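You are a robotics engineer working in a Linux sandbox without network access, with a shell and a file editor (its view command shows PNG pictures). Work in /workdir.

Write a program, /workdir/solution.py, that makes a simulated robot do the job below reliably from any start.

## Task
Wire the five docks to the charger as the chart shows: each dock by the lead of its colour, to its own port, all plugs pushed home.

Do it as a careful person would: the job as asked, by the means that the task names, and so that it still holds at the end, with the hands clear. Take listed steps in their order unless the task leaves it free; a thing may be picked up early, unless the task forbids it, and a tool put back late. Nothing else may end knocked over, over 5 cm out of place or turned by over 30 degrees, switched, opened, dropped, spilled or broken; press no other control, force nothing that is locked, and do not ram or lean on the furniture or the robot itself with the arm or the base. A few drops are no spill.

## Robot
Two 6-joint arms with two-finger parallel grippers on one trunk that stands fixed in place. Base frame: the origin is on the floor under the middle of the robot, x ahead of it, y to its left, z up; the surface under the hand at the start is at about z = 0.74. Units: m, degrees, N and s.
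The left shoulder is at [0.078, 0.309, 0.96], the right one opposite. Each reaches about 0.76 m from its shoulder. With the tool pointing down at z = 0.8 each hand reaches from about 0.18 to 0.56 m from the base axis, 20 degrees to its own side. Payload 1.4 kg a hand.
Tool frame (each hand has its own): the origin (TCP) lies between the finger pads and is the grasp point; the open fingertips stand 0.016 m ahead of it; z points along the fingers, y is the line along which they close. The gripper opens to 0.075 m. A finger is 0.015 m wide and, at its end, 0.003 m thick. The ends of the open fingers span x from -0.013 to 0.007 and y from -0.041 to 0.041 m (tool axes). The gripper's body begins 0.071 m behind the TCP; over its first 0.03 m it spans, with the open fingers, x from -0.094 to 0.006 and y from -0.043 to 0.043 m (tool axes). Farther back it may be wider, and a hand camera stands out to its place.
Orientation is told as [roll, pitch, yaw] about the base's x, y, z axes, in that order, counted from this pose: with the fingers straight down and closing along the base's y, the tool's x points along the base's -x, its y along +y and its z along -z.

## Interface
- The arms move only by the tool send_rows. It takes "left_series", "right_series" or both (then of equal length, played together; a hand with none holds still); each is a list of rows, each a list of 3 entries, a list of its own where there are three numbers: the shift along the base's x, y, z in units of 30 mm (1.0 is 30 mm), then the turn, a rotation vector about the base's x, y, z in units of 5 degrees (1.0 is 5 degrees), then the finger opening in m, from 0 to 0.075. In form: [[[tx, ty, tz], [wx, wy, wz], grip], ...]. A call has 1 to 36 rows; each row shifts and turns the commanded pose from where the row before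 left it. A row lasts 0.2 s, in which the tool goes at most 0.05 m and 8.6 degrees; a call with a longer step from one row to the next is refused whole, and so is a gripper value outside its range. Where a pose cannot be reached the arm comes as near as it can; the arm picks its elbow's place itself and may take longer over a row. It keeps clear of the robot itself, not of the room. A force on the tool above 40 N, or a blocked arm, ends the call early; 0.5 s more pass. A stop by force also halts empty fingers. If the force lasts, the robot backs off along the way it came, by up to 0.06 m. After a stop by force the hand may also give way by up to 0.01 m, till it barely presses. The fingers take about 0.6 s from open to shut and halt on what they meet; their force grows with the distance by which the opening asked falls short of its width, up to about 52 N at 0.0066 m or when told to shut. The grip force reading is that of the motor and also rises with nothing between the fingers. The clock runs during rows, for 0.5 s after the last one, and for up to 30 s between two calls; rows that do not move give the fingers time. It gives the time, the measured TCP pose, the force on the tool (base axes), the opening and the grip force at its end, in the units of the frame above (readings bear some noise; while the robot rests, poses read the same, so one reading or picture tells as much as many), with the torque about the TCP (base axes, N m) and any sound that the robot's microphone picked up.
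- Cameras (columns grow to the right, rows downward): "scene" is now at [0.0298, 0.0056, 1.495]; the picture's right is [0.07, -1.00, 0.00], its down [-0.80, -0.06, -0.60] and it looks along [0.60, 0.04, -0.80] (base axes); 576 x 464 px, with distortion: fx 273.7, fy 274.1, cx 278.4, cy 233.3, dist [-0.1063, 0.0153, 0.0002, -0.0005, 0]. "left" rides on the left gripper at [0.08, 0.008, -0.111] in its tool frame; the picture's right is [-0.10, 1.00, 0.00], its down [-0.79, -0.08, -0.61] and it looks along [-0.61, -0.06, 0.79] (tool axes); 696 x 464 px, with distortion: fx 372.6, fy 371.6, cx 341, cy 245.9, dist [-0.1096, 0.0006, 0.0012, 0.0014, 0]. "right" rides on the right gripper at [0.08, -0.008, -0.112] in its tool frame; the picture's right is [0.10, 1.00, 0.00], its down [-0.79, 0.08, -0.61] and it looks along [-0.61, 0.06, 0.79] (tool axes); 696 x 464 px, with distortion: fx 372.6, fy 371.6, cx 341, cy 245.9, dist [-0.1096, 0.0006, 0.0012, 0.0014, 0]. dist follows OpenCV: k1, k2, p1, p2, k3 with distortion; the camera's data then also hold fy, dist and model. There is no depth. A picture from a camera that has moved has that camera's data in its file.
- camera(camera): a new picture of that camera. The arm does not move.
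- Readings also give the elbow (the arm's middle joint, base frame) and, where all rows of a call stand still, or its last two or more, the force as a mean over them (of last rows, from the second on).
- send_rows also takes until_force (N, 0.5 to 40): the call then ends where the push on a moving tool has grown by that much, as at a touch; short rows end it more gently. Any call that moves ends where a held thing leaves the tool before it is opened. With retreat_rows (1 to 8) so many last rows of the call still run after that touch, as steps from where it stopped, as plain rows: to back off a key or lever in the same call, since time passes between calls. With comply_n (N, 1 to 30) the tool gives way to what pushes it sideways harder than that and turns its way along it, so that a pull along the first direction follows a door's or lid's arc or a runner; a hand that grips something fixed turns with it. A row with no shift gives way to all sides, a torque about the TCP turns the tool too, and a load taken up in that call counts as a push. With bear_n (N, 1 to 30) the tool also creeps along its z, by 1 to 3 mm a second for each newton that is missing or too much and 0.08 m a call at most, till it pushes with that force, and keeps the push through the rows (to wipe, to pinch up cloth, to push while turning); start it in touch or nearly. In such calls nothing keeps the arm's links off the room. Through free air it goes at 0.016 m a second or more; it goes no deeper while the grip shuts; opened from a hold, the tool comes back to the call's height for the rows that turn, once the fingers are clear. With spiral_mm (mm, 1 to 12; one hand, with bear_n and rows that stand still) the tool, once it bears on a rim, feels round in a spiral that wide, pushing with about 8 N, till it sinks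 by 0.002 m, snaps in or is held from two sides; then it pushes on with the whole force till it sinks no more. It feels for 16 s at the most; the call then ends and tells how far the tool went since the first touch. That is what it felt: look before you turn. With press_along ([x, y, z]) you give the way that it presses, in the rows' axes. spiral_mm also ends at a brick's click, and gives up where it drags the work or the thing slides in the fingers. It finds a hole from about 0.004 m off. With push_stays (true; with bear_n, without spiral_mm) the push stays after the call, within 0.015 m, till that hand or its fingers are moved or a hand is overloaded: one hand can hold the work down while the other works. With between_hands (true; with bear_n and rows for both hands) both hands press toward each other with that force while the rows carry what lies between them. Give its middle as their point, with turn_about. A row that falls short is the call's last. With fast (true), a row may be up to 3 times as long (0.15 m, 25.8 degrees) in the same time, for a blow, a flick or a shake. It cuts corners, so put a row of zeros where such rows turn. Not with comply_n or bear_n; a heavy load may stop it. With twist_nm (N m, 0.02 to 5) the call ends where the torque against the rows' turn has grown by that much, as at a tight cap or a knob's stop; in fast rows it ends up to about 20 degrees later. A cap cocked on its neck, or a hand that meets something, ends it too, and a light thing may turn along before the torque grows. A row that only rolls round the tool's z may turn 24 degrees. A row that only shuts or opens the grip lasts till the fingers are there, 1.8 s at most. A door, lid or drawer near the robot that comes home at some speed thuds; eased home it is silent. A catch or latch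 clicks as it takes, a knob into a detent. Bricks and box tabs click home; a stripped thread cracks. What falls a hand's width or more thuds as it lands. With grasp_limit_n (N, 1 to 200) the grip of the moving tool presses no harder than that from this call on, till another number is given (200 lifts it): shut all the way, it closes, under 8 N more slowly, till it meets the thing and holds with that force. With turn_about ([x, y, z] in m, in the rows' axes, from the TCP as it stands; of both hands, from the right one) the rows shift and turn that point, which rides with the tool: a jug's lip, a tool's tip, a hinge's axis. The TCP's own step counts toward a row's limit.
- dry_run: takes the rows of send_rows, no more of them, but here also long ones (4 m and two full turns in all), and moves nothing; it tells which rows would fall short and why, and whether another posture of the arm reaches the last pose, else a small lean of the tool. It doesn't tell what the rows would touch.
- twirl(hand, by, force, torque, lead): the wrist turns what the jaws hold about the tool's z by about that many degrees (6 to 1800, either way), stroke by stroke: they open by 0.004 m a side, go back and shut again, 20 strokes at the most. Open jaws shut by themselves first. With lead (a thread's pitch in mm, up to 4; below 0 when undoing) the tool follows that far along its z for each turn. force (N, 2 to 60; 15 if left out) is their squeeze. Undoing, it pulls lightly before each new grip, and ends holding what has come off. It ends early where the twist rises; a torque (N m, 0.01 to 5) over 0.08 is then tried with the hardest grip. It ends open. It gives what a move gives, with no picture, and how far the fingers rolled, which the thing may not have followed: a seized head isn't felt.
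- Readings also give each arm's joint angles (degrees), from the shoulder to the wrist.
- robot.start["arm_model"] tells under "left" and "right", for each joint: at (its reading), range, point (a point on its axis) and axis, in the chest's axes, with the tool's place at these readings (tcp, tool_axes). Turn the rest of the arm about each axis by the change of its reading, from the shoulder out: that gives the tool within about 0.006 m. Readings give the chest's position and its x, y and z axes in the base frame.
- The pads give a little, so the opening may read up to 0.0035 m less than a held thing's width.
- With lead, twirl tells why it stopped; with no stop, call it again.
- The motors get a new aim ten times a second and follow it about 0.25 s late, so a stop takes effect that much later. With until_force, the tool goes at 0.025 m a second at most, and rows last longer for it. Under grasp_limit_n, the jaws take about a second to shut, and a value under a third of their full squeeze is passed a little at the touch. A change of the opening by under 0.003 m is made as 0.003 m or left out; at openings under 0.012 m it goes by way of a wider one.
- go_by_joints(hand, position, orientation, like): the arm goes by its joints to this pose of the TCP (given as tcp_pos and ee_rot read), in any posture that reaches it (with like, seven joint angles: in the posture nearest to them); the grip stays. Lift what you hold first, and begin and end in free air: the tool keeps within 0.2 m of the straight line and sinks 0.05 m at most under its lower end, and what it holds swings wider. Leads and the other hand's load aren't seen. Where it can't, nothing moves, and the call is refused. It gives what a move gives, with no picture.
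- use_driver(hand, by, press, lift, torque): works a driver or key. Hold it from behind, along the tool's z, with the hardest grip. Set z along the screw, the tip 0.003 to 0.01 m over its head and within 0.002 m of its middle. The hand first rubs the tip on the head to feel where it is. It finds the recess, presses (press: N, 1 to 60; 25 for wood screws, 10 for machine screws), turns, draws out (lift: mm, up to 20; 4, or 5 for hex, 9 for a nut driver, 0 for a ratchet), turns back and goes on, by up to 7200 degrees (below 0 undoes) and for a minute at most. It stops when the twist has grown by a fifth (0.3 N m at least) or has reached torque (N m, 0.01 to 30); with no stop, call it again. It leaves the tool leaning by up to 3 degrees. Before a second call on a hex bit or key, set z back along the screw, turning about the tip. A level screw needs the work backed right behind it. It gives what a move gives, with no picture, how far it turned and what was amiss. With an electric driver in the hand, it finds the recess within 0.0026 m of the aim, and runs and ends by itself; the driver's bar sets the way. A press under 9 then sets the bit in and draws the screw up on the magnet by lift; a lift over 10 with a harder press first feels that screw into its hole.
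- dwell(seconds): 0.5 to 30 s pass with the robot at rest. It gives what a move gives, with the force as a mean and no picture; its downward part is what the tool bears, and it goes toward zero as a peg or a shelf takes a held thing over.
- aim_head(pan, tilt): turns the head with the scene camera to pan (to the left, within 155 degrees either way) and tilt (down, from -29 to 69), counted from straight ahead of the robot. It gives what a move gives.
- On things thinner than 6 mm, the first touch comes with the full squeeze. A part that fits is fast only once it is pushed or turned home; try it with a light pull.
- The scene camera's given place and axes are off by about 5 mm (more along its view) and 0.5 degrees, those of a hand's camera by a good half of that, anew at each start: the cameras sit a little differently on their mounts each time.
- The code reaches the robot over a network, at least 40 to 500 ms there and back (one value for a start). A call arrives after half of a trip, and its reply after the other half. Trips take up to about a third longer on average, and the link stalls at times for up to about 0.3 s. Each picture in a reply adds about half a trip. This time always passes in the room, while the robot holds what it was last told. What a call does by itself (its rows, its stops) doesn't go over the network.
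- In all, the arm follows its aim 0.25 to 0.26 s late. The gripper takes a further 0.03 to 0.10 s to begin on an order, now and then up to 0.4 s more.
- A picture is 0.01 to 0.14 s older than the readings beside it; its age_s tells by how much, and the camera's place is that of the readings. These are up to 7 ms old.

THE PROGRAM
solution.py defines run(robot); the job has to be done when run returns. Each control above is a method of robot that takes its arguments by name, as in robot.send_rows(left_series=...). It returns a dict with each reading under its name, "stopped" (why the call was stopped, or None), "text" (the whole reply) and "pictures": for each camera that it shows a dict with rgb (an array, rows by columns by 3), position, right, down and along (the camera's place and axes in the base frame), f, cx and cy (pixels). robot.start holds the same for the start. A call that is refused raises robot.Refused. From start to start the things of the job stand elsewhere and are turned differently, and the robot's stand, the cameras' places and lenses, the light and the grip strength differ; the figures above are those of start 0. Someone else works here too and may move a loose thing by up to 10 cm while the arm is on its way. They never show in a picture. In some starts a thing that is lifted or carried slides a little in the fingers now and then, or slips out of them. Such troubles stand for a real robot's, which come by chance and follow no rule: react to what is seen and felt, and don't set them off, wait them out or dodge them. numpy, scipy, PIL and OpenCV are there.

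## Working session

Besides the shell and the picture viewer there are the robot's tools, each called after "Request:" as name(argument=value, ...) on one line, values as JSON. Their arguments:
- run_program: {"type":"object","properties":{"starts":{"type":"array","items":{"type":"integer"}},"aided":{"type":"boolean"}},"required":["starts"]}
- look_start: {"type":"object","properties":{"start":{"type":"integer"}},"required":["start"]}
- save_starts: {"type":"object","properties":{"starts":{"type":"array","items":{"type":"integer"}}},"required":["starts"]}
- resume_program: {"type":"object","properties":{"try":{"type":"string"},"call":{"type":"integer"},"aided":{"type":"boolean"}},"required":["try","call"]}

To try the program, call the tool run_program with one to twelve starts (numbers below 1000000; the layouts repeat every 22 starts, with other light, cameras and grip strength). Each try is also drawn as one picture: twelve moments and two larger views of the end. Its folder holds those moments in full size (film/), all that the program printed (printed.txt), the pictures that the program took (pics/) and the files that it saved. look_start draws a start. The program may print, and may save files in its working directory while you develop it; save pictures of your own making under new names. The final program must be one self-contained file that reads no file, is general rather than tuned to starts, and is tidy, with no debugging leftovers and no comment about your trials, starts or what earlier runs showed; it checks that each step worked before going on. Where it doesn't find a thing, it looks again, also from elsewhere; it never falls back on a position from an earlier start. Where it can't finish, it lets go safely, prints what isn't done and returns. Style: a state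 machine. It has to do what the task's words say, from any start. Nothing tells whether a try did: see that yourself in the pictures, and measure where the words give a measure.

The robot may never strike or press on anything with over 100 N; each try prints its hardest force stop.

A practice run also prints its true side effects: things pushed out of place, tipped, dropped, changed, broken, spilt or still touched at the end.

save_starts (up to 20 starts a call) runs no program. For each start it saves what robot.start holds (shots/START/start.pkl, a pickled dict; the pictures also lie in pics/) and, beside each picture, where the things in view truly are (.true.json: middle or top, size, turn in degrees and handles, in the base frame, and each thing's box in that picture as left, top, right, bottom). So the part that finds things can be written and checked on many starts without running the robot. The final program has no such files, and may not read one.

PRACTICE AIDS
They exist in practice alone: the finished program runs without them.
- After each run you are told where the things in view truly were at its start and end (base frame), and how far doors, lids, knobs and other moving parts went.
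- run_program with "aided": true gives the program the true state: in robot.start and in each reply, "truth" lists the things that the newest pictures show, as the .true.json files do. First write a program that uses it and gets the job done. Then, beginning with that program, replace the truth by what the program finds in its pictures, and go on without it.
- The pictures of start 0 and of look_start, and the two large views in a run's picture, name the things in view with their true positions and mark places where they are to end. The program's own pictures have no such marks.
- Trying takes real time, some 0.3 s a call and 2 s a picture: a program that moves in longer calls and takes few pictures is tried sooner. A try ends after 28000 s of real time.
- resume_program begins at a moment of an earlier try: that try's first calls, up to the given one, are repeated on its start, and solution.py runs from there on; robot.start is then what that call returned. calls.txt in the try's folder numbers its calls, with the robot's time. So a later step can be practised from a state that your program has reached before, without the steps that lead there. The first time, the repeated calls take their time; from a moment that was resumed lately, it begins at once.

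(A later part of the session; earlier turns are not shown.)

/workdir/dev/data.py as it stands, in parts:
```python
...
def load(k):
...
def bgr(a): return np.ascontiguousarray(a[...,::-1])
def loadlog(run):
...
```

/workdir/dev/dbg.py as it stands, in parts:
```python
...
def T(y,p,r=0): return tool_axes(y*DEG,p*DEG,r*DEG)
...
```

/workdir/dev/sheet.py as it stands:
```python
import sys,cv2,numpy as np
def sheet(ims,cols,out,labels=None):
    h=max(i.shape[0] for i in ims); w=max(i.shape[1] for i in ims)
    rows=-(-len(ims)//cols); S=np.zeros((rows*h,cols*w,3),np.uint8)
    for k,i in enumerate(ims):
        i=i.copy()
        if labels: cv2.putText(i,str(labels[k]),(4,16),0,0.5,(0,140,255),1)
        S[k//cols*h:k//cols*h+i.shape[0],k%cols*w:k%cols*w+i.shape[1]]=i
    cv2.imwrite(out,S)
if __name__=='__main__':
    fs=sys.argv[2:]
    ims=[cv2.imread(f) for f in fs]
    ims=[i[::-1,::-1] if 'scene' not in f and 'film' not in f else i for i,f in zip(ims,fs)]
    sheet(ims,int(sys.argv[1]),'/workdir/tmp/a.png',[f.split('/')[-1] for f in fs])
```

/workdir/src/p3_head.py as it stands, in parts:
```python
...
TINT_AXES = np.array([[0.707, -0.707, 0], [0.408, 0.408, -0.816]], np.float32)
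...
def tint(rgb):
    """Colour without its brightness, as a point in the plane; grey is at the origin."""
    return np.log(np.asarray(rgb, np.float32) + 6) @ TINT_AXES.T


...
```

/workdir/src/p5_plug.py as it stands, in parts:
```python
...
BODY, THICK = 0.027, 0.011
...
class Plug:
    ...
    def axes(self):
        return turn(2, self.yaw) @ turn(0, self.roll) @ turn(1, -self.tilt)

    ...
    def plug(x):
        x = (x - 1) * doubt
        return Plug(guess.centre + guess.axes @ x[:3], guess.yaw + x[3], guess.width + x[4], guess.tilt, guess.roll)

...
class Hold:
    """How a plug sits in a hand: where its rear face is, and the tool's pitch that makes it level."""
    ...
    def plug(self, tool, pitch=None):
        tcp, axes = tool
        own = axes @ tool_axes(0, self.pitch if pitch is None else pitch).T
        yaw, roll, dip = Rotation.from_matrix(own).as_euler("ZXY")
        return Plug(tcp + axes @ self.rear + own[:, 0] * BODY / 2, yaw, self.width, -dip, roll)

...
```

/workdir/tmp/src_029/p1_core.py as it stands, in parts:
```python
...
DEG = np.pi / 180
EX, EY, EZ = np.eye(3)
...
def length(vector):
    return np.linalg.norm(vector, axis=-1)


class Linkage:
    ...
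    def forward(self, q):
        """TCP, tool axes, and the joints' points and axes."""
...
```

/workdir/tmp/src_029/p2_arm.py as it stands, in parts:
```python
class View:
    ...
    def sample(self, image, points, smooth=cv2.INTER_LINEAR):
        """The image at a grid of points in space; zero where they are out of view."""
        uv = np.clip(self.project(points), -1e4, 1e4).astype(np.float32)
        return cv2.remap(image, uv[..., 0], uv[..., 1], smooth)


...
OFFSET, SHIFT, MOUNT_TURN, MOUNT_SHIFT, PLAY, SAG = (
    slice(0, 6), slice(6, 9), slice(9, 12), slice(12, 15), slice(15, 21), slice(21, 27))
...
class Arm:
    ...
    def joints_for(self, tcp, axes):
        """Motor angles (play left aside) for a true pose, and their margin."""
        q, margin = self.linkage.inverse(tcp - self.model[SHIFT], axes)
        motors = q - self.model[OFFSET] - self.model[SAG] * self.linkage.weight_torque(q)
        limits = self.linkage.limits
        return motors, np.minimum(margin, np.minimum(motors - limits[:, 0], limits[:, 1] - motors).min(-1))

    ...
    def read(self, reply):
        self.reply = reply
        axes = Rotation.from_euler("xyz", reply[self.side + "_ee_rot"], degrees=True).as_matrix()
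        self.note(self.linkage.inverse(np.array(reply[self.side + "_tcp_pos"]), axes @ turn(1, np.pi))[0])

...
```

```bash
cd /workdir && python3 dev/brief.py 030_start3 290 345 -v | cut -c1-6000; echo; cat tmp/u5.py tmp/u6.py tmp/u1.py
```

```text
Gs #291 at [0.314 0.168] yaw -90 w 12.2 |err [3 2 0] yaw 0 ttilt 0 plan#293 grip left 43 grasp#293 low 0.06 at [0.313 0.168] yaw -89 w 13.0 |err [3 4 -36] yaw -0 ttilt 0 width 0.0121 carry#299 hold #301 0.11 [10.6 0.2 4.3] lp 54 tilt -11 true 1 align#301 hold #304 0.17 [10.1 0.2 4] lp 55 tilt -1 true 11 miss [-0 2.9] true [2 -1 9.4] shift [-0 0.2] score 0.70 hold #307 0.17 [10.2 0.2 4.1] lp 55 tilt -2 true 11 miss [0.4 1] true [2 0 8.4] shift [-0.3 0.3] score 0.70 push#307 hold #309 0.17 [10.3 0.3 4.2] lp 55 tilt -3 true 10 miss [0.1 -2.7] true [1 -1 5] shift [0.2 0.1] score 0.75 align#309 hold #312 0.17 [10.1 0.2 4] lp 55 tilt -2 true 11 miss [0.5 3] true [2 0 10.4] shift [-0 0.5] score 0.69 hold #315 0.17 [10.3 0.2 4.2] lp 55 tilt -2 true 11 miss [-0.2 -1.9] true [2 -0.6 5.4] shift [-0.1 0.3] score 0.75 hold #318 0.17 [10.2 0.3 4.1] lp 55 tilt -2 true 11 miss [-1.3 -1.2] true [2 -2 6.4] shift [-0.2 0.4] score 0.75 hold #321 0.17 [10.2 0.3 4.1] lp 55 tilt -2 true 11 miss [1.1 1.4] true [2 0 8.4] shift [-0.1 0.3] score 0.68 hold #324 0.17 [10.2 0.2 4.1] lp 55 tilt -2 true 11 miss [-0.9 -1.2] true [2 -1 6.4] shift [-0 0.4] score 0.77 push#324 hold #326 0.17 [10.3 0.2 4.2] lp 44 tilt 8 true 10 miss [-0.5 1.3] true [2 -1 2] shift [0.3 0.2] score 0.70 *snap release#327 choose#330
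Gf #332 at [0.301 0.677] yaw 45 w 16.5 |err [1 0 -1] yaw 0 ttilt 0 plan#334 grip left 43 grasp#334 low 0.06 at [0.301 0.677] yaw 44 w 17.0 |err [-2 -2 -37] yaw -1 ttilt 1 width 0.016 carry#340 hold #343 0.08 [10.1 0.2 5.5] lp 42 tilt 1 true 0 align#343 hold #346 0.08 [10.1 0.1 5.6] lp 42 tilt 1 true 0 miss [-1.6 3.5] true [0 -2 3] shift [-0.4 -0] score 0.89 hold #349 0.08 [10.2 0.1 5.6] lp 42 tilt 0 true -1 miss [-1 0.1] true [0 -1 -0.4] shift [-0.1 0.1] score 0.84

exec(open('/workdir/dev/data.py').read())
ims=[];lab=[];R=[]
for run in sys.argv[1:]:
  D=loadlog(run); seq=0
  for r in D['log']:
    if not r['held']: seq+=1; continue
    if not r['truth']: continue
    v=r['view']; eye=D['eye'][r['side']]; g=r['guess']; t=r['truth']; tcp,axes=v.tool
    if abs(t['tilt']-90)>25: continue
    g=Plug(g.centre,np.arctan2(-axes[0,1],axes[1,1]),WIDTH[r['kind']],0,np.arcsin(axes[2,1])); 
    h=Hold(g,v.tool); g.tilt=(43*DEG-h.level_pitch)*-1
    p,e=fit_plug(v,eye.cover(v,r['lead']),g,[0,.001,.003,0,.0003],True)
    rises=np.arange(0.013,-0.009,-0.0002); across=np.linspace(0.8,-0.8,40)*p.width
    edge = EX * (BODY / 2 - 0.001) + EZ * (THICK / 2 + rises[:, None, None]) + EY * across[:, None]
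    im=v.sample(v.rgb,p.centre+edge@p.axes.T,cv2.INTER_CUBIC); tr=BODY*np.sin((t['tilt']-90)*DEG-p.tilt)
    R.append(dict(run=run,seq=seq,n=r['n'],im=im,true=tr,white=eye.white,colour=eye.colours[r['lead']]))
    im=bgr(cv2.resize(im,None,fx=2,fy=1.5)); y=int((0.013-tr)/0.0002*1.5); cv2.line(im,(0,y),(10,y),(255,255,255),1); ims.append(im); lab.append(r['n'])
pickle.dump(R,open('/workdir/tmp/strips.pkl','wb'))
sheet(ims,18,'/workdir/tmp/a.png',lab)
exec(open('/workdir/dev/data.py').read())
R=pickle.load(open('/workdir/tmp/strips.pkl','rb'))
rises=np.arange(0.013,-0.009,-0.0002)[::-1]
def est(r,lo,hi,win,fine):
    im=r['im'][::-1,13:27].astype(np.float32)/np.exp(r['white']@TINT_AXES)
    rgb=ndimage.gaussian_filter1d(im.mean(1),1.0,axis=0)
    c=r['colour']; u=c/length(c); t=tint(rgb+8); hue=t@u-abs(t@[u[1],-u[0]])
    s=((hue-lo)/(hi-lo)).clip(0,1)
    step=np.convolve(np.pad(s,win,'edge'),np.r_[-np.ones(win),0,np.ones(win)]/win,'valid')
    k=(step-(rises/0.02)**2).argmax()
    g=length(np.gradient(np.sqrt(rgb+10),axis=0))*np.exp(-((rises-rises[k])/fine)**2/2)
    return rises[k],rises[g.argmax()],step[k]
for lo,hi,win,fine in [(0.02,0.12,12,0.001),(0.04,0.14,12,0.001),(0.03,0.2,12,0.001),(0.02,0.12,20,0.001),(0.02,0.12,12,0.0006),(0.02,0.12,12,0.0015),(0.0,0.15,15,0.001)]:
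    E=np.array([est(r,lo,hi,win,fine) for r in R]); T=np.array([r['true'] for r in R]); e=(E[:,:2]-T[:,None])/BODY/DEG
    print(lo,hi,win,fine,'med',np.median(e,0).round(1),'mad',(1.48*np.median(abs(e-np.median(e,0)),0)).round(2),'bad',[(R[k]['n'],round(e[k,1]),round(E[k,2],2)) for k in range(len(R)) if abs(e[k,1])>2.5])
exec(open('/workdir/dev/data.py').read())
ims=[];lab=[]
for arg in sys.argv[1:]:
  run,ns=arg.split(':'); D=loadlog(run)
  for n in map(int,ns.split(',')):
    r=min((r for r in D['log'] if r['what']!='head'),key=lambda r:abs(r['n']-n-0.1))
    v=r['view']; p=r.get('plug',r.get('guess')); m=D['eye'][r['side']].masks(v)
    col=(m@np.array([(0,80,255),(0,200,0),(255,120,200),(230,200,0),(255,0,0)])).clip(0,255).astype(np.uint8)
    c=p.centre if p else r['near']; h=120 if r['what']=='top' else 60
    ims+= [crop(v,c,h,120//h),crop(v,c,h,120//h,col,[(p,(255,255,255))] if p else [])]; lab+=['%s %s %d'%(run[9:],r['what'],r['n'])]*2
sheet(ims,6,'/workdir/tmp/a.png',lab)
```

```bash
cd /workdir && python3 dev/brief.py 030_start15; cat dev/dbg.py
```

```text
 socket err 1.2 [5, 7, 8, 7, 6, 6, 8, 8, 8, 6]
Rs #64 at [0.388 -0.257] yaw -89 w 12.0 grip right 38 low 0.02 0.012 align#74 [-0.3 0.9] push *snap
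Ys #83 at [0.32 -0.149] yaw -89 w 12.3 PINNED
Ps #85 at [0.455 -0.186] yaw -93 w 12.3 grip right 15 stage [0.435 -0.18] -45 low 0.01 0.0118
Ps #97 at [0.433 -0.182] yaw -49 w 12.5 ttilt -4 grip right 43 low 0.07 0.0122 align#107 [-0.6 -2] [0.1 -0.1] push [-0.1 0.5] *snap
Ys #121 at [0.319 -0.149] yaw -89 w 12.3 PINNED
Gf #123 at [0.278 0.338] yaw 89 w 15.8 grip left 0 stage [0.3 0.57] 90 tow low 0.01 0.016
Ys #138 at [0.319 -0.149] yaw -89 w 12.3 PINNED
Bf #140 at [0.406 0.304] yaw 89 w 15.5 grip left 28 stage [0.345 0.6] 75 tow low 0.01 0.016
Ys #155 at [0.319 -0.149] yaw -89 w 12.4 PINNED
Rf #157 at [0.354 0.029] yaw 74 w 16.4 grip right 43 low 0.03 0.0158 align#167 [-4.1 1.7] [2.1 1.5] [2.2 -0.1] [-0.3 0.4] push *snap
Ys #185 at [0.319 -0.149] yaw -89 w 12.4 grip right 0 stage [0.36 -0.18] -30 low 0.01 0.012
Ys #197 at [0.361 -0.186] yaw -41 w 12.0 grip right 43 low 0.04 0.012 align#207 [0.2 -0.3] push *snap
Yf #216 at [0.301 0.111] yaw 81 w 16.6 FLANKED grip right 0 stage [0.315 0.09] 105 STOP r3 r 40 N !! SETBACK the right arm stopped: r3 r 40 N low 0.01 0.0 recover#224
Yf #229 at [0.327 0.101] yaw 65 w 16.6 grip left 0 flip stage [0.33 0.09] 105 low 0.01 0.016
Yf #242 at [0.331 0.095] yaw 82 w 16.5 grip right 43 low 0.03 0.016 align#253 [-2.1 1.1] [-0.1 0.4] push [-0.4 1.1] [-0.5 1.2] STOP r11 r 40 N [-0.5 1.4] align#265 [-0.6 1.1] [-0.7 1] push STOP r10 r 40 N [-0.6 1.3] STOP r11 r 40 N [-0.7 1.1] STOP r11 r 40 N *snap
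Pf #282 at [0.472 0.263] yaw 71 w 16.4 grip left 43 low 0.01 0.016 align#292 [-1.6 3.6] [0.6 0.7] push [0.3 1.4] *snap
Bs #306 at [0.368 0.116] yaw -81 w 12.0 grip left 43 low 0.02 0.012 align#316 [0.6 -0.4] push *snap
Bf #325 at [0.355 0.602] yaw 45 w 16.0 grip left 43 low 0.04 0.016 align#336 [1.1 0.6] [2 -3.8] [-0.7 3.8] [1.3 -2.7] [-1.1 2.4] [0.3 0.5] push [0.6 1.4] *snap
Gs #362 at [0.28 0.08] yaw -95 w 11.8 grip left 43 low 0.03 0.012 align#372 [1.2 2.1] [-0.4 1.6] [-0.4 0.9] push *snap
Gf #387 at [0.293 0.594] yaw 25 w 16.0 grip left 43 low 0.03 0.016 align#398 [2.1 -3.4] [-2.4 6] [2.2 -3.7] [-1.1 2.6] [-1.3 0.7] [2.1 -3.2] [-1.3 3.7] [2.7 -3.6] [-2.7 4.3] [0.6 0.5] push *snap inspect#434 Rs 0.06 0.7 Ys 0.05 -0.1 Ps 0.06 0.0 Rf 0.03 -0.1 Pf 0.08 -0.3 Yf 0.03 -0.1 Bf 0.03 0.3 Gf 0.03 0.6 Gs 0.06 0.2 Bs 0.14 0.1 finish#447 END calls 447 sim 992 real 1198 cpu 76 setbacks 1 seated 10 

import pickle, copy
np.set_printoptions(precision=4,suppress=True,linewidth=220)
def say(*a): print(*a,file=open('say.txt','a'))
class Rec:
    """robot wrapper: counts calls, keeps truth"""
    def __init__(s,robot): s.r=robot; s.start=robot.start; s.Refused=robot.Refused; s.n=0; s.clock=0; s.truth={}; s.log=[]; s.pics=[]
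    def __getattr__(s,name):
        f=getattr(s.r,name)
        def g(**k):
            r=f(**k); s.n+=1; s.clock=r.get('clock',s.clock)
            for t in r.get('truth') or []: s.truth[t['name']]=t
            if r.get('stopped'): say('STOP',r['stopped'])
            if r.get('heard'): say('HEARD',r['heard'])
            return r
        return g
def tr(robot,name):
    t=robot.truth.get(name)
    if t: say('   truth',name,t['centre'],t['yaw'],t['tilt'])
    return t
def go(A,p,R,tag='go',**k):
    p=np.array(p,float); A.move((p,R),**k); rep(A,p,R,tag)
def rep(A,p,R,tag):
    pp,RR=A.pose; say(tag,A.side,'#%d'%A.robot.n,p,'err',((pp-p)*1e3).round(1),(spin_between(RR,R)/DEG).round(1),'F',A.reply[A.side+'_contact_force'],'w',A.width)
def T(y,p,r=0): return tool_axes(y*DEG,p*DEG,r*DEG)
CAL0={'left': [-0.000715, -0.013241, 0.008592, -0.010227, 0.003539, -0.018569, 0.003173, -0.001595, 0.000231, -0.004638, -0.014363, -0.000589, 0.004551, 0.001162, 0.001274, 0.00384, 0.001396, 0.000524, 0.0, 0.001745, 0.0, -0.0, 0.001242, 0.000614, 0.005619, 0.000425, 0.0], 'right': [-0.001831, -0.015819, -0.002902, 0.088681, -0.005294, 0.072135, 0.028257, -0.003252, -0.004753, -3e-05, -0.010557, -0.000781, -9.1e-05, 0.002093, 0.001332, 0.00384, 0.001396, 0.000524, 0.0, 0.001745, 0.0, 0.0, 0.001738, 0.003448, 0.007808, -0.000311, 0.0]}
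```

```bash
cd /workdir && cat dev/data.py && cat > tmp/u5.py <<'E'
exec(open('/workdir/dev/data.py').read())
# strips of the front edge for each first 'hold' view of a grasp
ims=[];lab=[];R=[]
for run in sys.argv[1:]:
  D=loadlog(run); seq=0; first=True; low=None
  for r in D['log']:
    if r['what']!='hold':
        seq+=1; first=True
        continue
    if not r['truth']: continue
    v=r['view']; eye=D['eye'][r['side']]; p=r['plug']; t=r['truth']; tcp,axes=v.tool
    if first: fp=r['guess']; fpitch=np.arccos(np.clip(-(axes.T@fp.axes[:,2])[2],-1,1))
    h=Hold(p,v.tool); h.rear=(p.rear-tcp)@axes; h.first_pitch=fpitch
    p=h.plug(v.tool,fpitch)
    rises=np.arange(0.013,-0.009,-0.0002); across=np.linspace(0.8,-0.8,40)*p.width
    edge = EX * (BODY / 2 - 0.001) + EZ * (THICK / 2 + rises[:, None, None]) + EY * across[:, None]
    im=v.sample(v.rgb,p.centre+edge@p.axes.T,cv2.INTER_CUBIC); tt=(t['tilt']-90); tr=BODY*np.sin(tt*DEG-p.tilt)
    R.append(dict(run=run,seq=seq,n=r['n'],im=im,true=tr,white=eye.white,colour=eye.colours[r['lead']],est=BODY*np.sin(r['plug'].tilt-p.tilt),kind=r['kind'],lead=r['lead'],first=first))
    if first:
        im=bgr(cv2.resize(im,None,fx=2,fy=1.5)); y=int((0.013-tr)/0.0002*1.5); cv2.line(im,(0,y),(10,y),(255,255,255),1)
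        y=int((0.013-R[-1]['est'])/0.0002*1.5); cv2.line(im,(70,y),(80,y),(0,0,255),1);ims.append(im); lab.append(r['n'])
    first=False
pickle.dump(R,open('/workdir/tmp/strips.pkl','wb'))
sheet(ims,14,'/workdir/tmp/a.png',lab)
for r in R:
    e=(r['est']-r['true'])/BODY/DEG
    if abs(e)>2.5: print(r['run'],r['n'],round(e,1))
print(len(R))
E
python3 tmp/u5.py 030_start1 030_start3 030_start8 030_start15; python3 tmp/u1.py 030_start3:301,304,326; cp tmp/a.png tmp/b.png; python3 tmp/u5.py 030_start1 030_start3 030_start8 030_start15 >/dev/null
```

```text
import pickle,sys,glob,os
for f in sorted(glob.glob('/workdir/src/p*.py')): exec(compile(open(f).read(),f,'exec'))
sys.path.insert(0,'/workdir/dev')
from sheet import sheet
np.set_printoptions(precision=4,suppress=True,linewidth=200)
LAY=pickle.load(open('/workdir/tmp/lay.pkl','rb'))
STARTS=[1,2,3,4,6,8,9,10,13,17]
class Fake:
    def __init__(s,start): s.start=start
def load(k):
    D=pickle.load(open(f'/workdir/runs/024_start{k}/data.pkl','rb')); out=dict(scene=[],left=[],right=[],d=D['d'],start=D['start'])
    out['arms']={s:Arm(Fake(D['start']),s) for s in SIDES}
    for s,tag,p in D['log']:
        p['rgb']=cv2.imdecode(p['rgb'],1)
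        if s=='scene': v=View(p)
        else:
            v=View.__new__(View); v.__dict__.update(p); out['arms'][s].place(v)
        v.tag=tag; out[s].append(v)
    return out
def bgr(a): return np.ascontiguousarray(a[...,::-1])
def loadlog(run):
    D=pickle.load(open(f'/workdir/runs/{run}/log.pkl','rb'))
    D['arms']={s:Arm(Fake(D['start']),s) for s in SIDES}
    for s in SIDES: D['arms'][s].model=D['models'][s]
    D['eye']={}
    for k,e in D.get('eyes',{}).items():
        D['eye'][k]=Eye.__new__(Eye); D['eye'][k].__dict__.update(e)
    def mk(d):
        p=Plug.__new__(Plug); p.__dict__.update(d); return p
    for r in D['log']:
        v=View.__new__(View); v.__dict__.update(r['view']); v.rgb=cv2.imdecode(v.rgb,1); r['side']=v.arm; v.arm=D['arms'].get(v.arm); r.setdefault('held',r.get('what')=='hold'); r['view']=v
        for k in('guess','plug'):
            if k in r: r[k]=mk(r[k])
    return D
def crop(v,point,half=60,z=4,img=None,plugs=()):
    img=v.rgb if img is None else img
    c=v.project(point).round().astype(int)
    M=np.array([[z,0,-z*(c[0]-half)],[0,z,-z*(c[1]-half)]],float)
    out=cv2.warpAffine(img,M,(2*half*z,2*half*z),flags=cv2.INTER_CUBIC)
    out=bgr(out) if out.ndim==3 else cv2.cvtColor((out.clip(0,1)*255).astype(np.uint8),cv2.COLOR_GRAY2BGR)
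    for p,col in plugs:
        for part in (SIGNS*np.array([BODY,p.width,THICK])/2,BOOT):
            uv=(v.project(p.centre+part@p.axes.T)-c+half)*z
            cv2.polylines(out,[cv2.convexHull(uv.round().astype(np.int32))],True,col,1)
    return out
030_start1 165 2.7
030_start1 229 2.6
030_start1 252 3.1
030_start1 255 3.0
030_start1 258 3.1
030_start1 261 3.4
030_start1 263 3.3
030_start3 107 -4.7
030_start3 301 -12.4
030_start3 304 -12.2
030_start3 307 -12.7
030_start3 309 -13.0
030_start3 312 -12.6
030_start3 315 -13.0
030_start3 318 -13.0
030_start3 321 -12.7
030_start3 324 -12.8
030_start8 319 2.8
030_start8 322 2.7
030_start8 328 3.5
030_start8 331 2.7
030_start8 337 2.6
030_start8 340 2.7
030_start8 365 5.1
030_start8 368 4.3
030_start8 371 4.8
030_start8 374 4.6
030_start8 377 3.8
030_start8 457 4.1
030_start8 460 4.0
030_start15 295 3.1
030_start15 298 2.9
030_start15 300 2.6
161
```

View /workdir/tmp/a.png

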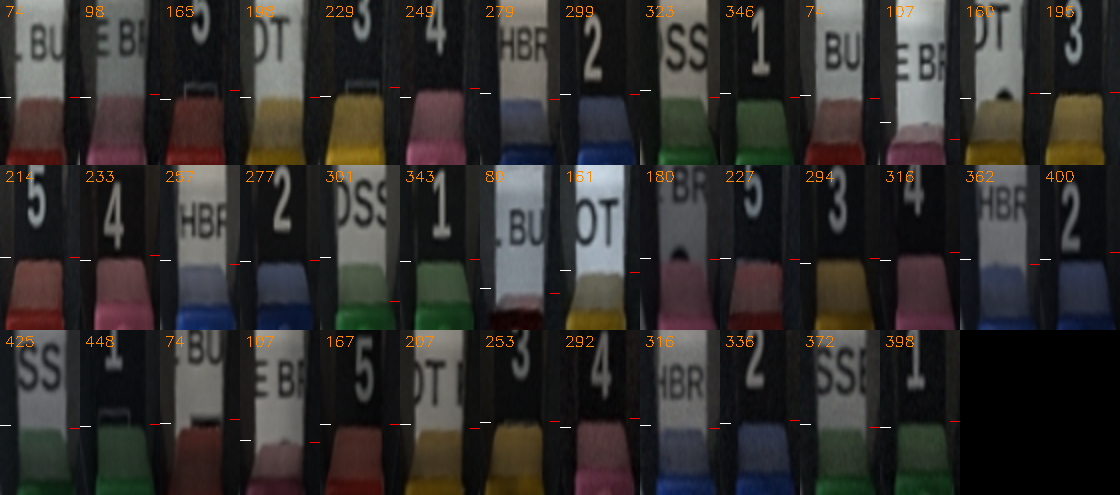

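View /workdir/tmp/b.png

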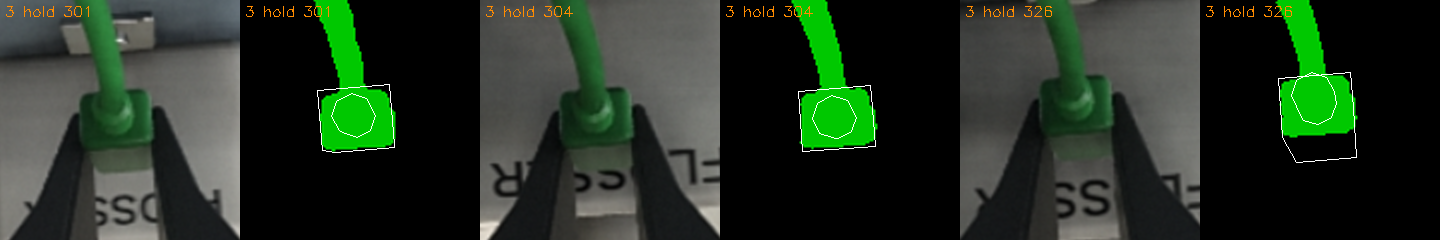

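```bash
cd /workdir && cat > tmp/u6.py <<'E'
exec(open('/workdir/dev/data.py').read())
R=pickle.load(open('/workdir/tmp/strips.pkl','rb'))
rises=np.arange(0.013,-0.009,-0.0002)[::-1]
for r in R:
    if not r['first']: continue
    im=r['im'][::-1,13:27].astype(np.float32)/np.exp(r['white']@TINT_AXES)
    rgb=ndimage.gaussian_filter1d(im.mean(1),1.0,axis=0)
    c=r['colour']; u=c/length(c); t=tint(rgb+8); hu=t@u; hv=t@[u[1],-u[0]]
    a=(rises>r['true']-0.0025)&(rises<r['true']-0.001); b=(rises>r['true']+0.001)&(rises<r['true']+0.004); f=rises>0.006
    print(r['run'][9:],r['n'],r['kind'],r['lead'],'top %.3f %.3f L%.0f'%(hu[a].mean(),hv[a].mean(),rgb[a].mean()),'bg %.3f %.3f L%.0f'%(hu[b].mean(),hv[b].mean(),rgb[b].mean()),'far %.3f %.3f sd %.3f'%(np.median(hu[f]),np.median(hv[f]),hu[f].std()), 'true %.1f'%(r['true']*1e3))
E
python3 tmp/u6.py
```

```text
1 74 small 4 top 0.270 -0.007 L67 bg 0.003 -0.001 L143 far 0.001 0.001 sd 0.003 true 0.0
1 98 small 2 top 0.188 -0.055 L67 bg -0.003 0.009 L102 far -0.008 0.011 sd 0.005 true 0.0
1 165 flat 4 top 0.415 0.005 L49 bg -0.051 0.045 L25 far -0.024 0.014 sd 0.017 true -0.3
1 198 small 3 top 0.388 0.055 L86 bg 0.005 0.002 L145 far 0.008 0.002 sd 0.003 true 0.0
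1 229 flat 3 top 0.508 0.054 L79 bg -0.064 -0.015 L29 far -0.044 -0.015 sd 0.015 true 0.2
1 249 flat 2 top 0.233 -0.071 L80 bg 0.039 0.038 L19 far 0.002 0.012 sd 0.004 true 0.0
1 279 small 0 top 0.223 -0.049 L73 bg -0.009 0.001 L118 far -0.012 -0.002 sd 0.005 true 0.6
1 299 flat 0 top 0.239 -0.051 L63 bg 0.007 -0.006 L47 far 0.005 -0.002 sd 0.007 true 0.3
1 323 small 1 top 0.150 0.066 L61 bg 0.000 0.012 L93 far 0.002 0.016 sd 0.003 true 0.9
1 346 flat 1 top 0.191 0.059 L55 bg 0.002 -0.035 L40 far 0.006 -0.031 sd 0.005 true 0.6
3 74 small 4 top 0.249 -0.012 L71 bg 0.001 -0.002 L118 far 0.005 -0.004 sd 0.002 true 0.3
3 107 small 2 top 0.126 -0.047 L101 bg 0.000 0.007 L158 far -0.000 0.004 sd 0.003 true -3.3
3 160 small 3 top 0.258 0.045 L85 bg 0.007 0.001 L136 far 0.008 -0.000 sd 0.002 true -0.2
3 195 flat 3 top 0.454 0.057 L88 bg -0.061 -0.027 L20 far -0.033 -0.017 sd 0.005 true 0.6
3 214 flat 4 top 0.352 -0.010 L77 bg -0.050 0.036 L21 far -0.027 0.016 sd 0.007 true 0.7
3 233 flat 2 top 0.225 -0.094 L77 bg 0.018 -0.007 L34 far 0.015 -0.006 sd 0.003 true 0.3
3 257 small 0 top 0.128 -0.040 L85 bg -0.004 0.003 L113 far -0.010 0.003 sd 0.010 true 0.3
3 277 flat 0 top 0.231 -0.056 L70 bg 0.035 -0.011 L17 far 0.005 -0.001 sd 0.005 true 0.2
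3 301 small 1 top 0.102 0.060 L79 bg 0.005 0.005 L126 far 0.006 0.003 sd 0.002 true 0.6
3 343 flat 1 top 0.173 0.076 L67 bg 0.010 -0.034 L30 far 0.010 -0.015 sd 0.002 true 0.1
8 80 small 4 top 0.172 -0.002 L85 bg 0.007 -0.007 L135 far 0.017 -0.008 sd 0.009 true -3.5
8 161 small 3 top 0.186 0.033 L95 bg 0.000 0.000 L165 far 0.004 0.002 sd 0.010 true -1.1
8 180 small 2 top 0.229 -0.063 L64 bg -0.002 0.003 L76 far 0.000 0.002 sd 0.002 true 0.6
8 227 flat 4 top 0.366 0.007 L66 bg -0.087 0.054 L15 far -0.036 0.020 sd 0.013 true 0.5
8 294 flat 3 top 0.447 0.064 L61 bg -0.045 0.002 L12 far -0.011 0.000 sd 0.007 true -0.1
8 316 flat 2 top 0.229 -0.080 L60 bg 0.027 0.045 L11 far 0.015 -0.005 sd 0.004 true 0.3
8 362 small 0 top 0.224 -0.037 L64 bg -0.010 0.002 L106 far -0.005 0.002 sd 0.006 true 0.4
8 400 flat 0 top 0.246 -0.047 L59 bg 0.028 -0.004 L37 far 0.025 -0.002 sd 0.017 true 0.4
8 425 small 1 top 0.148 0.034 L57 bg 0.002 0.006 L105 far 0.002 0.003 sd 0.002 true 0.3
8 448 flat 1 top 0.173 0.054 L48 bg 0.022 -0.092 L20 far 0.011 -0.050 sd 0.006 true 0.1
15 74 small 4 top 0.432 0.002 L43 bg 0.002 0.001 L107 far -0.000 -0.001 sd 0.002 true 0.5
15 107 small 2 top 0.148 -0.048 L72 bg 0.002 0.002 L117 far 0.001 0.005 sd 0.003 true -1.8
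15 167 flat 4 top 0.379 -0.010 L47 bg -0.035 0.025 L17 far -0.028 0.016 sd 0.003 true 0.4
15 207 small 3 top 0.373 0.062 L64 bg 0.012 0.003 L103 far 0.015 0.005 sd 0.004 true 0.4
15 253 flat 3 top 0.468 0.065 L63 bg -0.046 -0.008 L11 far -0.032 -0.014 sd 0.003 true 0.6
15 292 flat 2 top 0.222 -0.086 L63 bg 0.054 0.014 L10 far 0.015 -0.007 sd 0.004 true 0.0
15 316 small 0 top 0.152 -0.042 L63 bg 0.002 -0.000 L100 far -0.001 -0.001 sd 0.008 true 0.2
15 336 flat 0 top 0.234 -0.060 L56 bg 0.057 -0.011 L13 far 0.010 -0.005 sd 0.003 true 0.5
15 372 small 1 top 0.149 0.064 L54 bg -0.000 -0.003 L99 far 0.001 -0.006 sd 0.003 true 0.3
15 398 flat 1 top 0.174 0.072 L52 bg 0.009 -0.061 L12 far 0.001 -0.032 sd 0.007 true -0.0
```

```bash
cd /workdir && cat > tmp/u6.py <<'E'
exec(open('/workdir/dev/data.py').read())
R=pickle.load(open('/workdir/tmp/strips.pkl','rb'))
rises=np.arange(0.013,-0.009,-0.0002)[::-1]
def est(r,lo,k,wd,wv,fine):
    im=r['im'][::-1,13:27].astype(np.float32)/np.exp(r['white']@TINT_AXES)
    rgb=ndimage.gaussian_filter1d(im.mean(1),1.0,axis=0)
    c=r['colour']; u=c/length(c); t=tint(rgb+8); hue=t@u-wv*abs(t@[u[1],-u[0]])
    s=((hue-lo-k/(rgb.mean(1)+2))/wd).clip(0,1)
    step=ndimage.convolve1d(s, np.sign(np.arange(-12, 13)) / 12, mode="nearest")
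    k=(step-(rises/0.014)**2).argmax()
    sharp=length(np.gradient(np.sqrt(rgb.clip(0)+10),axis=0)); sharp=sharp/(sharp+.3)
    g=sharp*np.exp(-((rises-rises[k])/fine)**2/2)
    return rises[k],rises[g.argmax()],step[k]
for a in [(0.02,0,0.1,1,0.0012),(0.015,0.6,0.05,0.5,0.0012),(0.015,1,0.05,0.5,0.0012),(0.02,1,0.05,0.5,0.0012),(0.02,1,0.05,0.5,0.002),(0.02,1,0.06,0.3,0.0015),(0.02,1.5,0.06,0.3,0.0015)]:
    E=np.array([est(r,*a) for r in R]); T=np.array([r['true'] for r in R]); e=(E[:,:2]-T[:,None])/BODY/DEG
    fl=np.array([r['kind']=='flat' for r in R])
    print(a,'med',np.median(e[fl],0).round(1),np.median(e[~fl],0).round(1),'mad',(1.48*np.median(abs(e-np.median(e,0)),0)).round(2),'bad',[(R[k]['n'],round(e[k,1])) for k in range(len(R)) if abs(e[k,1])>3.5])
E
python3 tmp/u6.py
```

```text
(0.02, 0, 0.1, 1, 0.0012) med [2.3 1.3] [-0.1 -0.1] mad [1.64 1.38] bad [(107, -5), (301, -12), (304, -13), (307, -13), (312, -13), (321, -13), (324, -13), (322, 4), (328, 4), (343, 4), (365, 5), (368, 4), (371, 5), (295, 4)]
(0.015, 0.6, 0.05, 0.5, 0.0012) med [1.9 1.3] [0.6 0.1] mad [1.34 1.27] bad [(322, 4), (328, 4), (365, 7), (368, 4), (371, 5), (295, 4)]
(0.015, 1, 0.05, 0.5, 0.0012) med [1.7 1.1] [ 0.5 -0. ] mad [1.31 1.25] bad [(322, 4), (328, 4), (365, 7), (368, 4), (371, 5), (295, 4)]
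(0.02, 1, 0.05, 0.5, 0.0012) med [1.5 1.1] [ 0.3 -0. ] mad [1.29 1.24] bad [(322, 4), (328, 4), (365, 7), (368, 4), (371, 5), (295, 4)]
(0.02, 1, 0.05, 0.5, 0.002) med [1.5 1. ] [ 0.3 -0.1] mad [1.29 1.26] bad [(83, -4), (328, 4), (365, 7), (368, 4), (371, 5)]
(0.02, 1, 0.06, 0.3, 0.0015) med [1.6 1.1] [ 0.3 -0.1] mad [1.28 1.22] bad [(322, 4), (328, 4), (365, 7), (368, 4), (371, 5), (295, 4)]
(0.02, 1.5, 0.06, 0.3, 0.0015) med [1.4 1. ] [ 0.1 -0.1] mad [1.21 1.26] bad [(328, 4), (365, 7), (368, 4), (371, 5), (295, 4)]
```

```bash
cd /workdir && cat > tmp/u7.py <<'E'
exec(open('/workdir/dev/data.py').read())
for arg in sys.argv[1:]:
  run,ns=arg.split(':'); D=loadlog(run); lo,hi=map(int,ns.split('-')); q0=None
  for r in D['log']:
    if r['what']=='hold' and lo<=r['n']<=hi:
        v=r['view']; A=v.arm; tcp,axes=v.tool
        if q0 is None:
            q0=v.q; print('approach dq',((A.joints_for(tcp,axes)[0]-A.joints_for(tcp-EX*0.02,axes)[0])/DEG).round(2),'q',(q0/DEG).round(0))
            _,_,pts,hg=A.linkage.forward(q0); print('mm/deg',(np.cross(hg,r['plug'].tip-A.model[SHIFT]-pts)*DEG*1e3).round(1).tolist())
        print(r['n'],((v.q-q0)/DEG).round(2),v.slack.round(1),((r['plug'].tip-r['socket'])*1e3).round(1))
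E
python3 tmp/u7.py 030_start15:401-428 030_start15:339-354 030_start3:304-324; for s in 1 3 8; do python3 dev/brief.py 030_start$s | grep -o "^.. #[0-9]*\|align#.*" | paste -sd' ' | sed 's/ \(.. #[0-9]*\) align/\n\1 align/g' | cut -c1-200; done
```

```text
approach dq [ 1.18  2.75 -4.96  1.93  0.74  0.95] q [-21.  32. 107.   2.  77. -11.]
mm/deg [[2.3, 7.9, -0.0], [-3.0, 1.2, -7.9], [-6.7, 2.5, -5.5], [-3.6, 1.4, -2.6], [-0.8, -3.2, -0.5], [-0.0, 0.5, -0.0]]
401 [0. 0. 0. 0. 0. 0.] [ 1.   1.  -1.   0.7  1.   1. ] [ 2.3  2.2 -2.5]
404 [-0.69 -1.46 -0.32  1.46 -0.48 -0.22] [ 0.8  1.  -0.8  0.9  0.9  0.9] [ 2.2 -1.9  6.9]
407 [-0.1   0.07  0.03 -0.13 -0.23  0.3 ] [ 1.   1.  -0.6  0.4  1.   1. ] [ 2.3  2.4 -2.9]
410 [-0.44 -0.83 -0.5   1.33 -0.16  0.1 ] [ 0.8  1.  -0.6  0.3  1.   1. ] [ 2.4 -0.8  3.2]
413 [-0.43 -0.54 -0.22  0.57 -0.12  0.07] [ 1.   1.  -0.9  0.8  1.   1. ] [ 2.3 -1.2  1.4]
416 [-0.07 -0.05 -0.03  0.05 -0.05  0.19] [ 0.7  1.  -0.9  0.6  1.   1. ] [ 2.5  2.3 -2.2]
419 [-0.51 -1.04 -0.28  1.14 -0.28 -0.12] [ 0.7  1.  -0.8  0.7  0.9  1. ] [ 2.2 -0.9  4.4]
422 [-0.    0.03  0.1  -0.19 -0.17  0.24] [ 1.   1.  -0.9  0.9  1.   1. ] [ 2.3  2.9 -2.8]
425 [-0.74 -1.04 -0.42  1.28 -0.47 -0.23] [ 0.8  1.  -1.   1.   1.   1. ] [ 2.1 -2.5  4.9]
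428 [-0.29 -0.3  -0.24  0.17 -0.35  0.33] [ 1.   1.  -1.   0.9  1.   1. ] [3.7 0.5 1. ]
approach dq [ 1.38  2.72 -4.88  1.76  0.83  1.15] q [-26.  34. 102.   6.  74. -15.]
mm/deg [[3.0, 8.0, -0.0], [-2.9, 1.4, -8.1], [-6.3, 3.1, -5.5], [-3.5, 1.7, -2.5], [-1.0, -3.2, -0.6], [0.0, 0.5, 0.0]]
339 [0. 0. 0. 0. 0. 0.] [ 0.6  1.  -0.8  0.6  1.   1. ] [3.8 1.4 1.1]
342 [ 0.1   0.46 -0.63  1.3   0.14  0.22] [ 1.   1.  -0.9  0.5  1.   1. ] [ 1.7  2.2 -2.6]
345 [-0.2  -0.64 -0.92  2.46  0.13 -0.13] [ 0.8  0.9 -0.7  0.6  1.   1. ] [ 1.7 -0.4  5. ]
348 [-0.03  0.31 -0.39  0.9   0.01  0.12] [ 1.   1.  -0.8  0.4  1.   1. ] [ 1.8  1.4 -1.7]
351 [-0.37 -0.26 -1.24  2.65 -0.21 -0.17] [ 1.  1. -1.  1.  1.  1.] [ 1.8 -1.2  3.6]
354 [-0.04  0.16 -1.    1.63  0.09  0.04] [ 0.8  1.  -1.   1.   1.   1. ] [3.5 0.5 1. ]
approach dq [-1.74  1.98 -4.31  1.94 -1.37 -1.13] q [ 21.  22. 140. -34. 108.  12.]
mm/deg [[-1.6, 6.6, 0.0], [-3.0, -1.2, -6.4], [-7.0, -2.7, -4.7], [-3.1, -1.2, -3.3], [0.6, -3.4, 0.6], [0.0, 0.6, 0.0]]
304 [0. 0. 0. 0. 0. 0.] [-0.8  0.9 -0.5  0.8 -0.9 -1. ] [ 5.3 -0.2  3.5]
307 [-0.03  0.18 -0.43  0.72 -0.12 -0.07] [-0.5  0.5 -0.4  1.  -0.4 -0.8] [ 5.6 -0.2  1.7]
309 [-0.53  0.29 -1.16  2.46 -1.11  0.42] [-0.9 -0.7 -0.6  0.4 -1.   1. ] [ 4.9  0.1 -2.2]
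312 [-0.06 -0.38 -0.34  1.05 -0.21 -0.15] [-0.9  0.9 -0.4  0.4 -0.8 -1. ] [5.5 0.2 4. ]
315 [-0.31  0.8  -0.59  0.51 -0.58 -0.47] [-0.9  0.9 -1.   1.  -1.  -1. ] [ 5.5 -0.5 -1.1]
318 [-0.42  0.54 -0.54  0.76 -0.49 -0.42] [-0.6  0.7 -0.9  1.  -0.4 -0.5] [ 5.5 -1.8 -0.4]
321 [ 0.13  0.12 -0.56  0.95  0.06  0.01] [-1.   1.  -0.4  0.4 -1.  -1. ] [5.7 0.8 2.2]
324 [-0.22  0.71 -0.56  0.51 -0.11 -0.15] [-1.   1.  -0.5  0.3 -1.  -1. ] [ 5.7 -1.2 -0.3]
Rs #64 align#74 [0.5 2.2] [-0.6 0.4] push *snap Ys #86
Ps #88 align#98 [0.2 -0.1] push *snap Ys #107 Gf #109 Ys #124 Bf #126 Ys #141 Rf #143
Rf #155 align#165 [-0.3 0.6] push [-0.6 1.3] *snap Ys #176
Ys #188 align#198 [0.3 -0.2] push *snap Yf #207
Yf #219 align#229 [0 0.3] push *snap
Pf #238 align#249 [1.9 2.2] [-1.3 -2.4] [0.9 4.1] [-0.6 0.9] push [-0.3 1.9] *snap
Bs #269 align#279 [0.2 -0.1] push *snap
Bf #288 align#299 [3.2 -0] [0 0] push [0.7 0.9] *snap
Gs #313 align#323 [0.6 3.1] [0.1 0.2] push *snap
Gf #335 align#346 [2.4 -3.6] [-3.4 5.8] [0.5 -0] push *snap inspect#361 Rs 0.06 0.4 Ys 0.05 -0.1 Ps 0.06 0.3 Rf 0.03 0.5 Pf 0.07 0.7 Yf 0.03 0.2 Bf 0.03 -0.3 Gf 0.03 -0.5 Gs 0.07 1.4 Bs 0.10 0.8 finis
Rs #64 align#74 [-0.5 -0] push *snap Ys #83 Ps #85
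Ps #97 align#107 [0.5 4.4] [0.2 -0.3] push *snap Ys #119 Gf #121 Ys #136
Ys #149 align#160 [0.4 0.6] push *snap Bf #169 Rf #183
Yf #185 align#195 [-0.4 0.4] push *snap
Rf #204 align#214 [-0.7 0.4] push *snap
Pf #223 align#233 [1.8 1.3] [0.3 0.4] push [0.3 1.4] *snap
Bs #247 align#257 [0.5 -0.4] push *snap
Bf #266 align#277 [1.3 -0] [-0.1 0.6] push [0.6 1] *snap
Gs #291 align#301 [-0 2.9] [0.4 1] push [0.1 -2.7] align#309 [0.5 3] [-0.2 -1.9] [-1.3 -1.2] [1.1 1.4] [-0.9 -1.2] push [-0.5 1.3] *snap
Gf #332 align#343 [-1.6 3.5] [-1 0.1] push [0.2 1] *snap inspect#357 Rs 0.06 0.2 Ys 0.05 0.4 Ps 0.06 -0.5 Rf 0.03 0.3 Pf 0.04 -0.2 Yf 0.03 0.0 Bf 0.03 0.3 Gf 0.03 0.3 Gs 0.06 -1.3 Bs 0.15 0.1 finish#3
Rs #58
Rs #70 align#80 [-0.5 -0.3] push *snap Ys #89 Ys #102 Ys #115 Ys #127 Ys #139
Ys #151 align#161 [0.2 -0.2] push *snap
Ps #170 align#180 [0.6 0] push *snap Gf #189 Bf #203
Rf #217 align#227 [0.3 0.1] push *snap Yf #236 Yf #247 Yf #258 Yf #272
Yf #284 align#294 [2.3 -0.1] [0.3 0.9] push *snap
Pf #306 align#316 [4.4 0.7] [-3.1 -0.2] [3 -1] [-1.7 0.6] [1.2 0.8] [-3.4 0.6] [2 -1.8] [-2.4 0.9] [2.2 -1.3] [-0.1 0.7] push *snap
Bs #352 align#362 [-4.3 -0.8] [0.5 1.3] [0.4 1.2] [1.5 -1.2] [0.3 1.4] [-0.9 -5] [0.3 0.2] push *snap
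Bf #389 align#400 [1.7 0.1] [0.7 0.5] push [0.8 1.5] STOP r14 l the arm was blocked *snap
Gs #415 align#425 [-1.2 2] [1 0.2] push *snap
Gf #437 align#448 [3.2 0.5] [-1.3 1.5] [0 2.5] [-1.8 -1.3] [0.6 1] push *snap inspect#469 Rs 0.06 0.6 Ys 0.05 -0.5 Ps 0.06 0.1 Rf 0.03 0.0 Pf 0.09 0.3 Yf 0.03 0.1 Bf 0.03 -0.7 Gf 0.03 1.4 Gs 0.06 0.1 
```

```bash
cd /workdir && python3 dev/brief.py 030_start15 398 430 -v | sed 's/hold #/\nhold #/g' | cut -c1-200; python3 tmp/u1.py 030_start15:401,404,407,410,413,416,419,422,428
```

```text
 align#398 
hold #401 0.06 [11.2 0.2 4.7] lp 41 tilt -0 true -2 miss [2.1 -3.4] true [0 2 -3.8] shift [0.2 0.7] score 0.75 
hold #404 0.07 [11.2 0.2 4.8] lp 42 tilt -0 true -2 miss [-2.4 6] true [0 -3 6.2] shift [0.7 0.7] score 0.79 
hold #407 0.06 [11.1 0.2 4.7] lp 42 tilt -1 true -2 miss [2.2 -3.7] true [0 2 -3.8] shift [0.2 0.6] score 0.74 
hold #410 0.07 [11.2 0.2 4.8] lp 42 tilt -1 true -2 miss [-1.1 2.6] true [0 -1 3.2] shift [0.4 0.3] score 0.74 
hold #413 0.06 [11.1 0.1 4.7] lp 42 tilt -1 true -2 miss [-1.3 0.7] true [0 -2 0.2] shift [0.2 0.5] score 0.76 
hold #416 0.06 [11.1 0.2 4.7] lp 42 tilt -1 true -2 miss [2.1 -3.2] true [0 2 -2.8] shift [0.2 0.8] score 0.76 
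hold #419 0.07 [11.2 0.2 4.8] lp 41 tilt -0 true -2 miss [-1.3 3.7] true [0 -2 3.2] shift [0.6 0.4] score 0.75 
hold #422 0.06 [11.3 0.2 4.9] lp 41 tilt -0 true -2 miss [2.7 -3.6] true [0 2 -3.8] shift [0.3 0.6] score 0.76 
hold #425 0.07 [11.3 0.2 4.9] lp 41 tilt -0 true -2 miss [-2.7 4.3] true [0 -3 4.2] shift [0.3 0.3] score 0.75 
hold #428 0.06 [11.1 0.2 4.7] lp 41 tilt 0 true -2 miss [0.6 0.5] true [1 0 0.2] shift [0.1 0.6] score 0.76 push#428 *snap release#429
```

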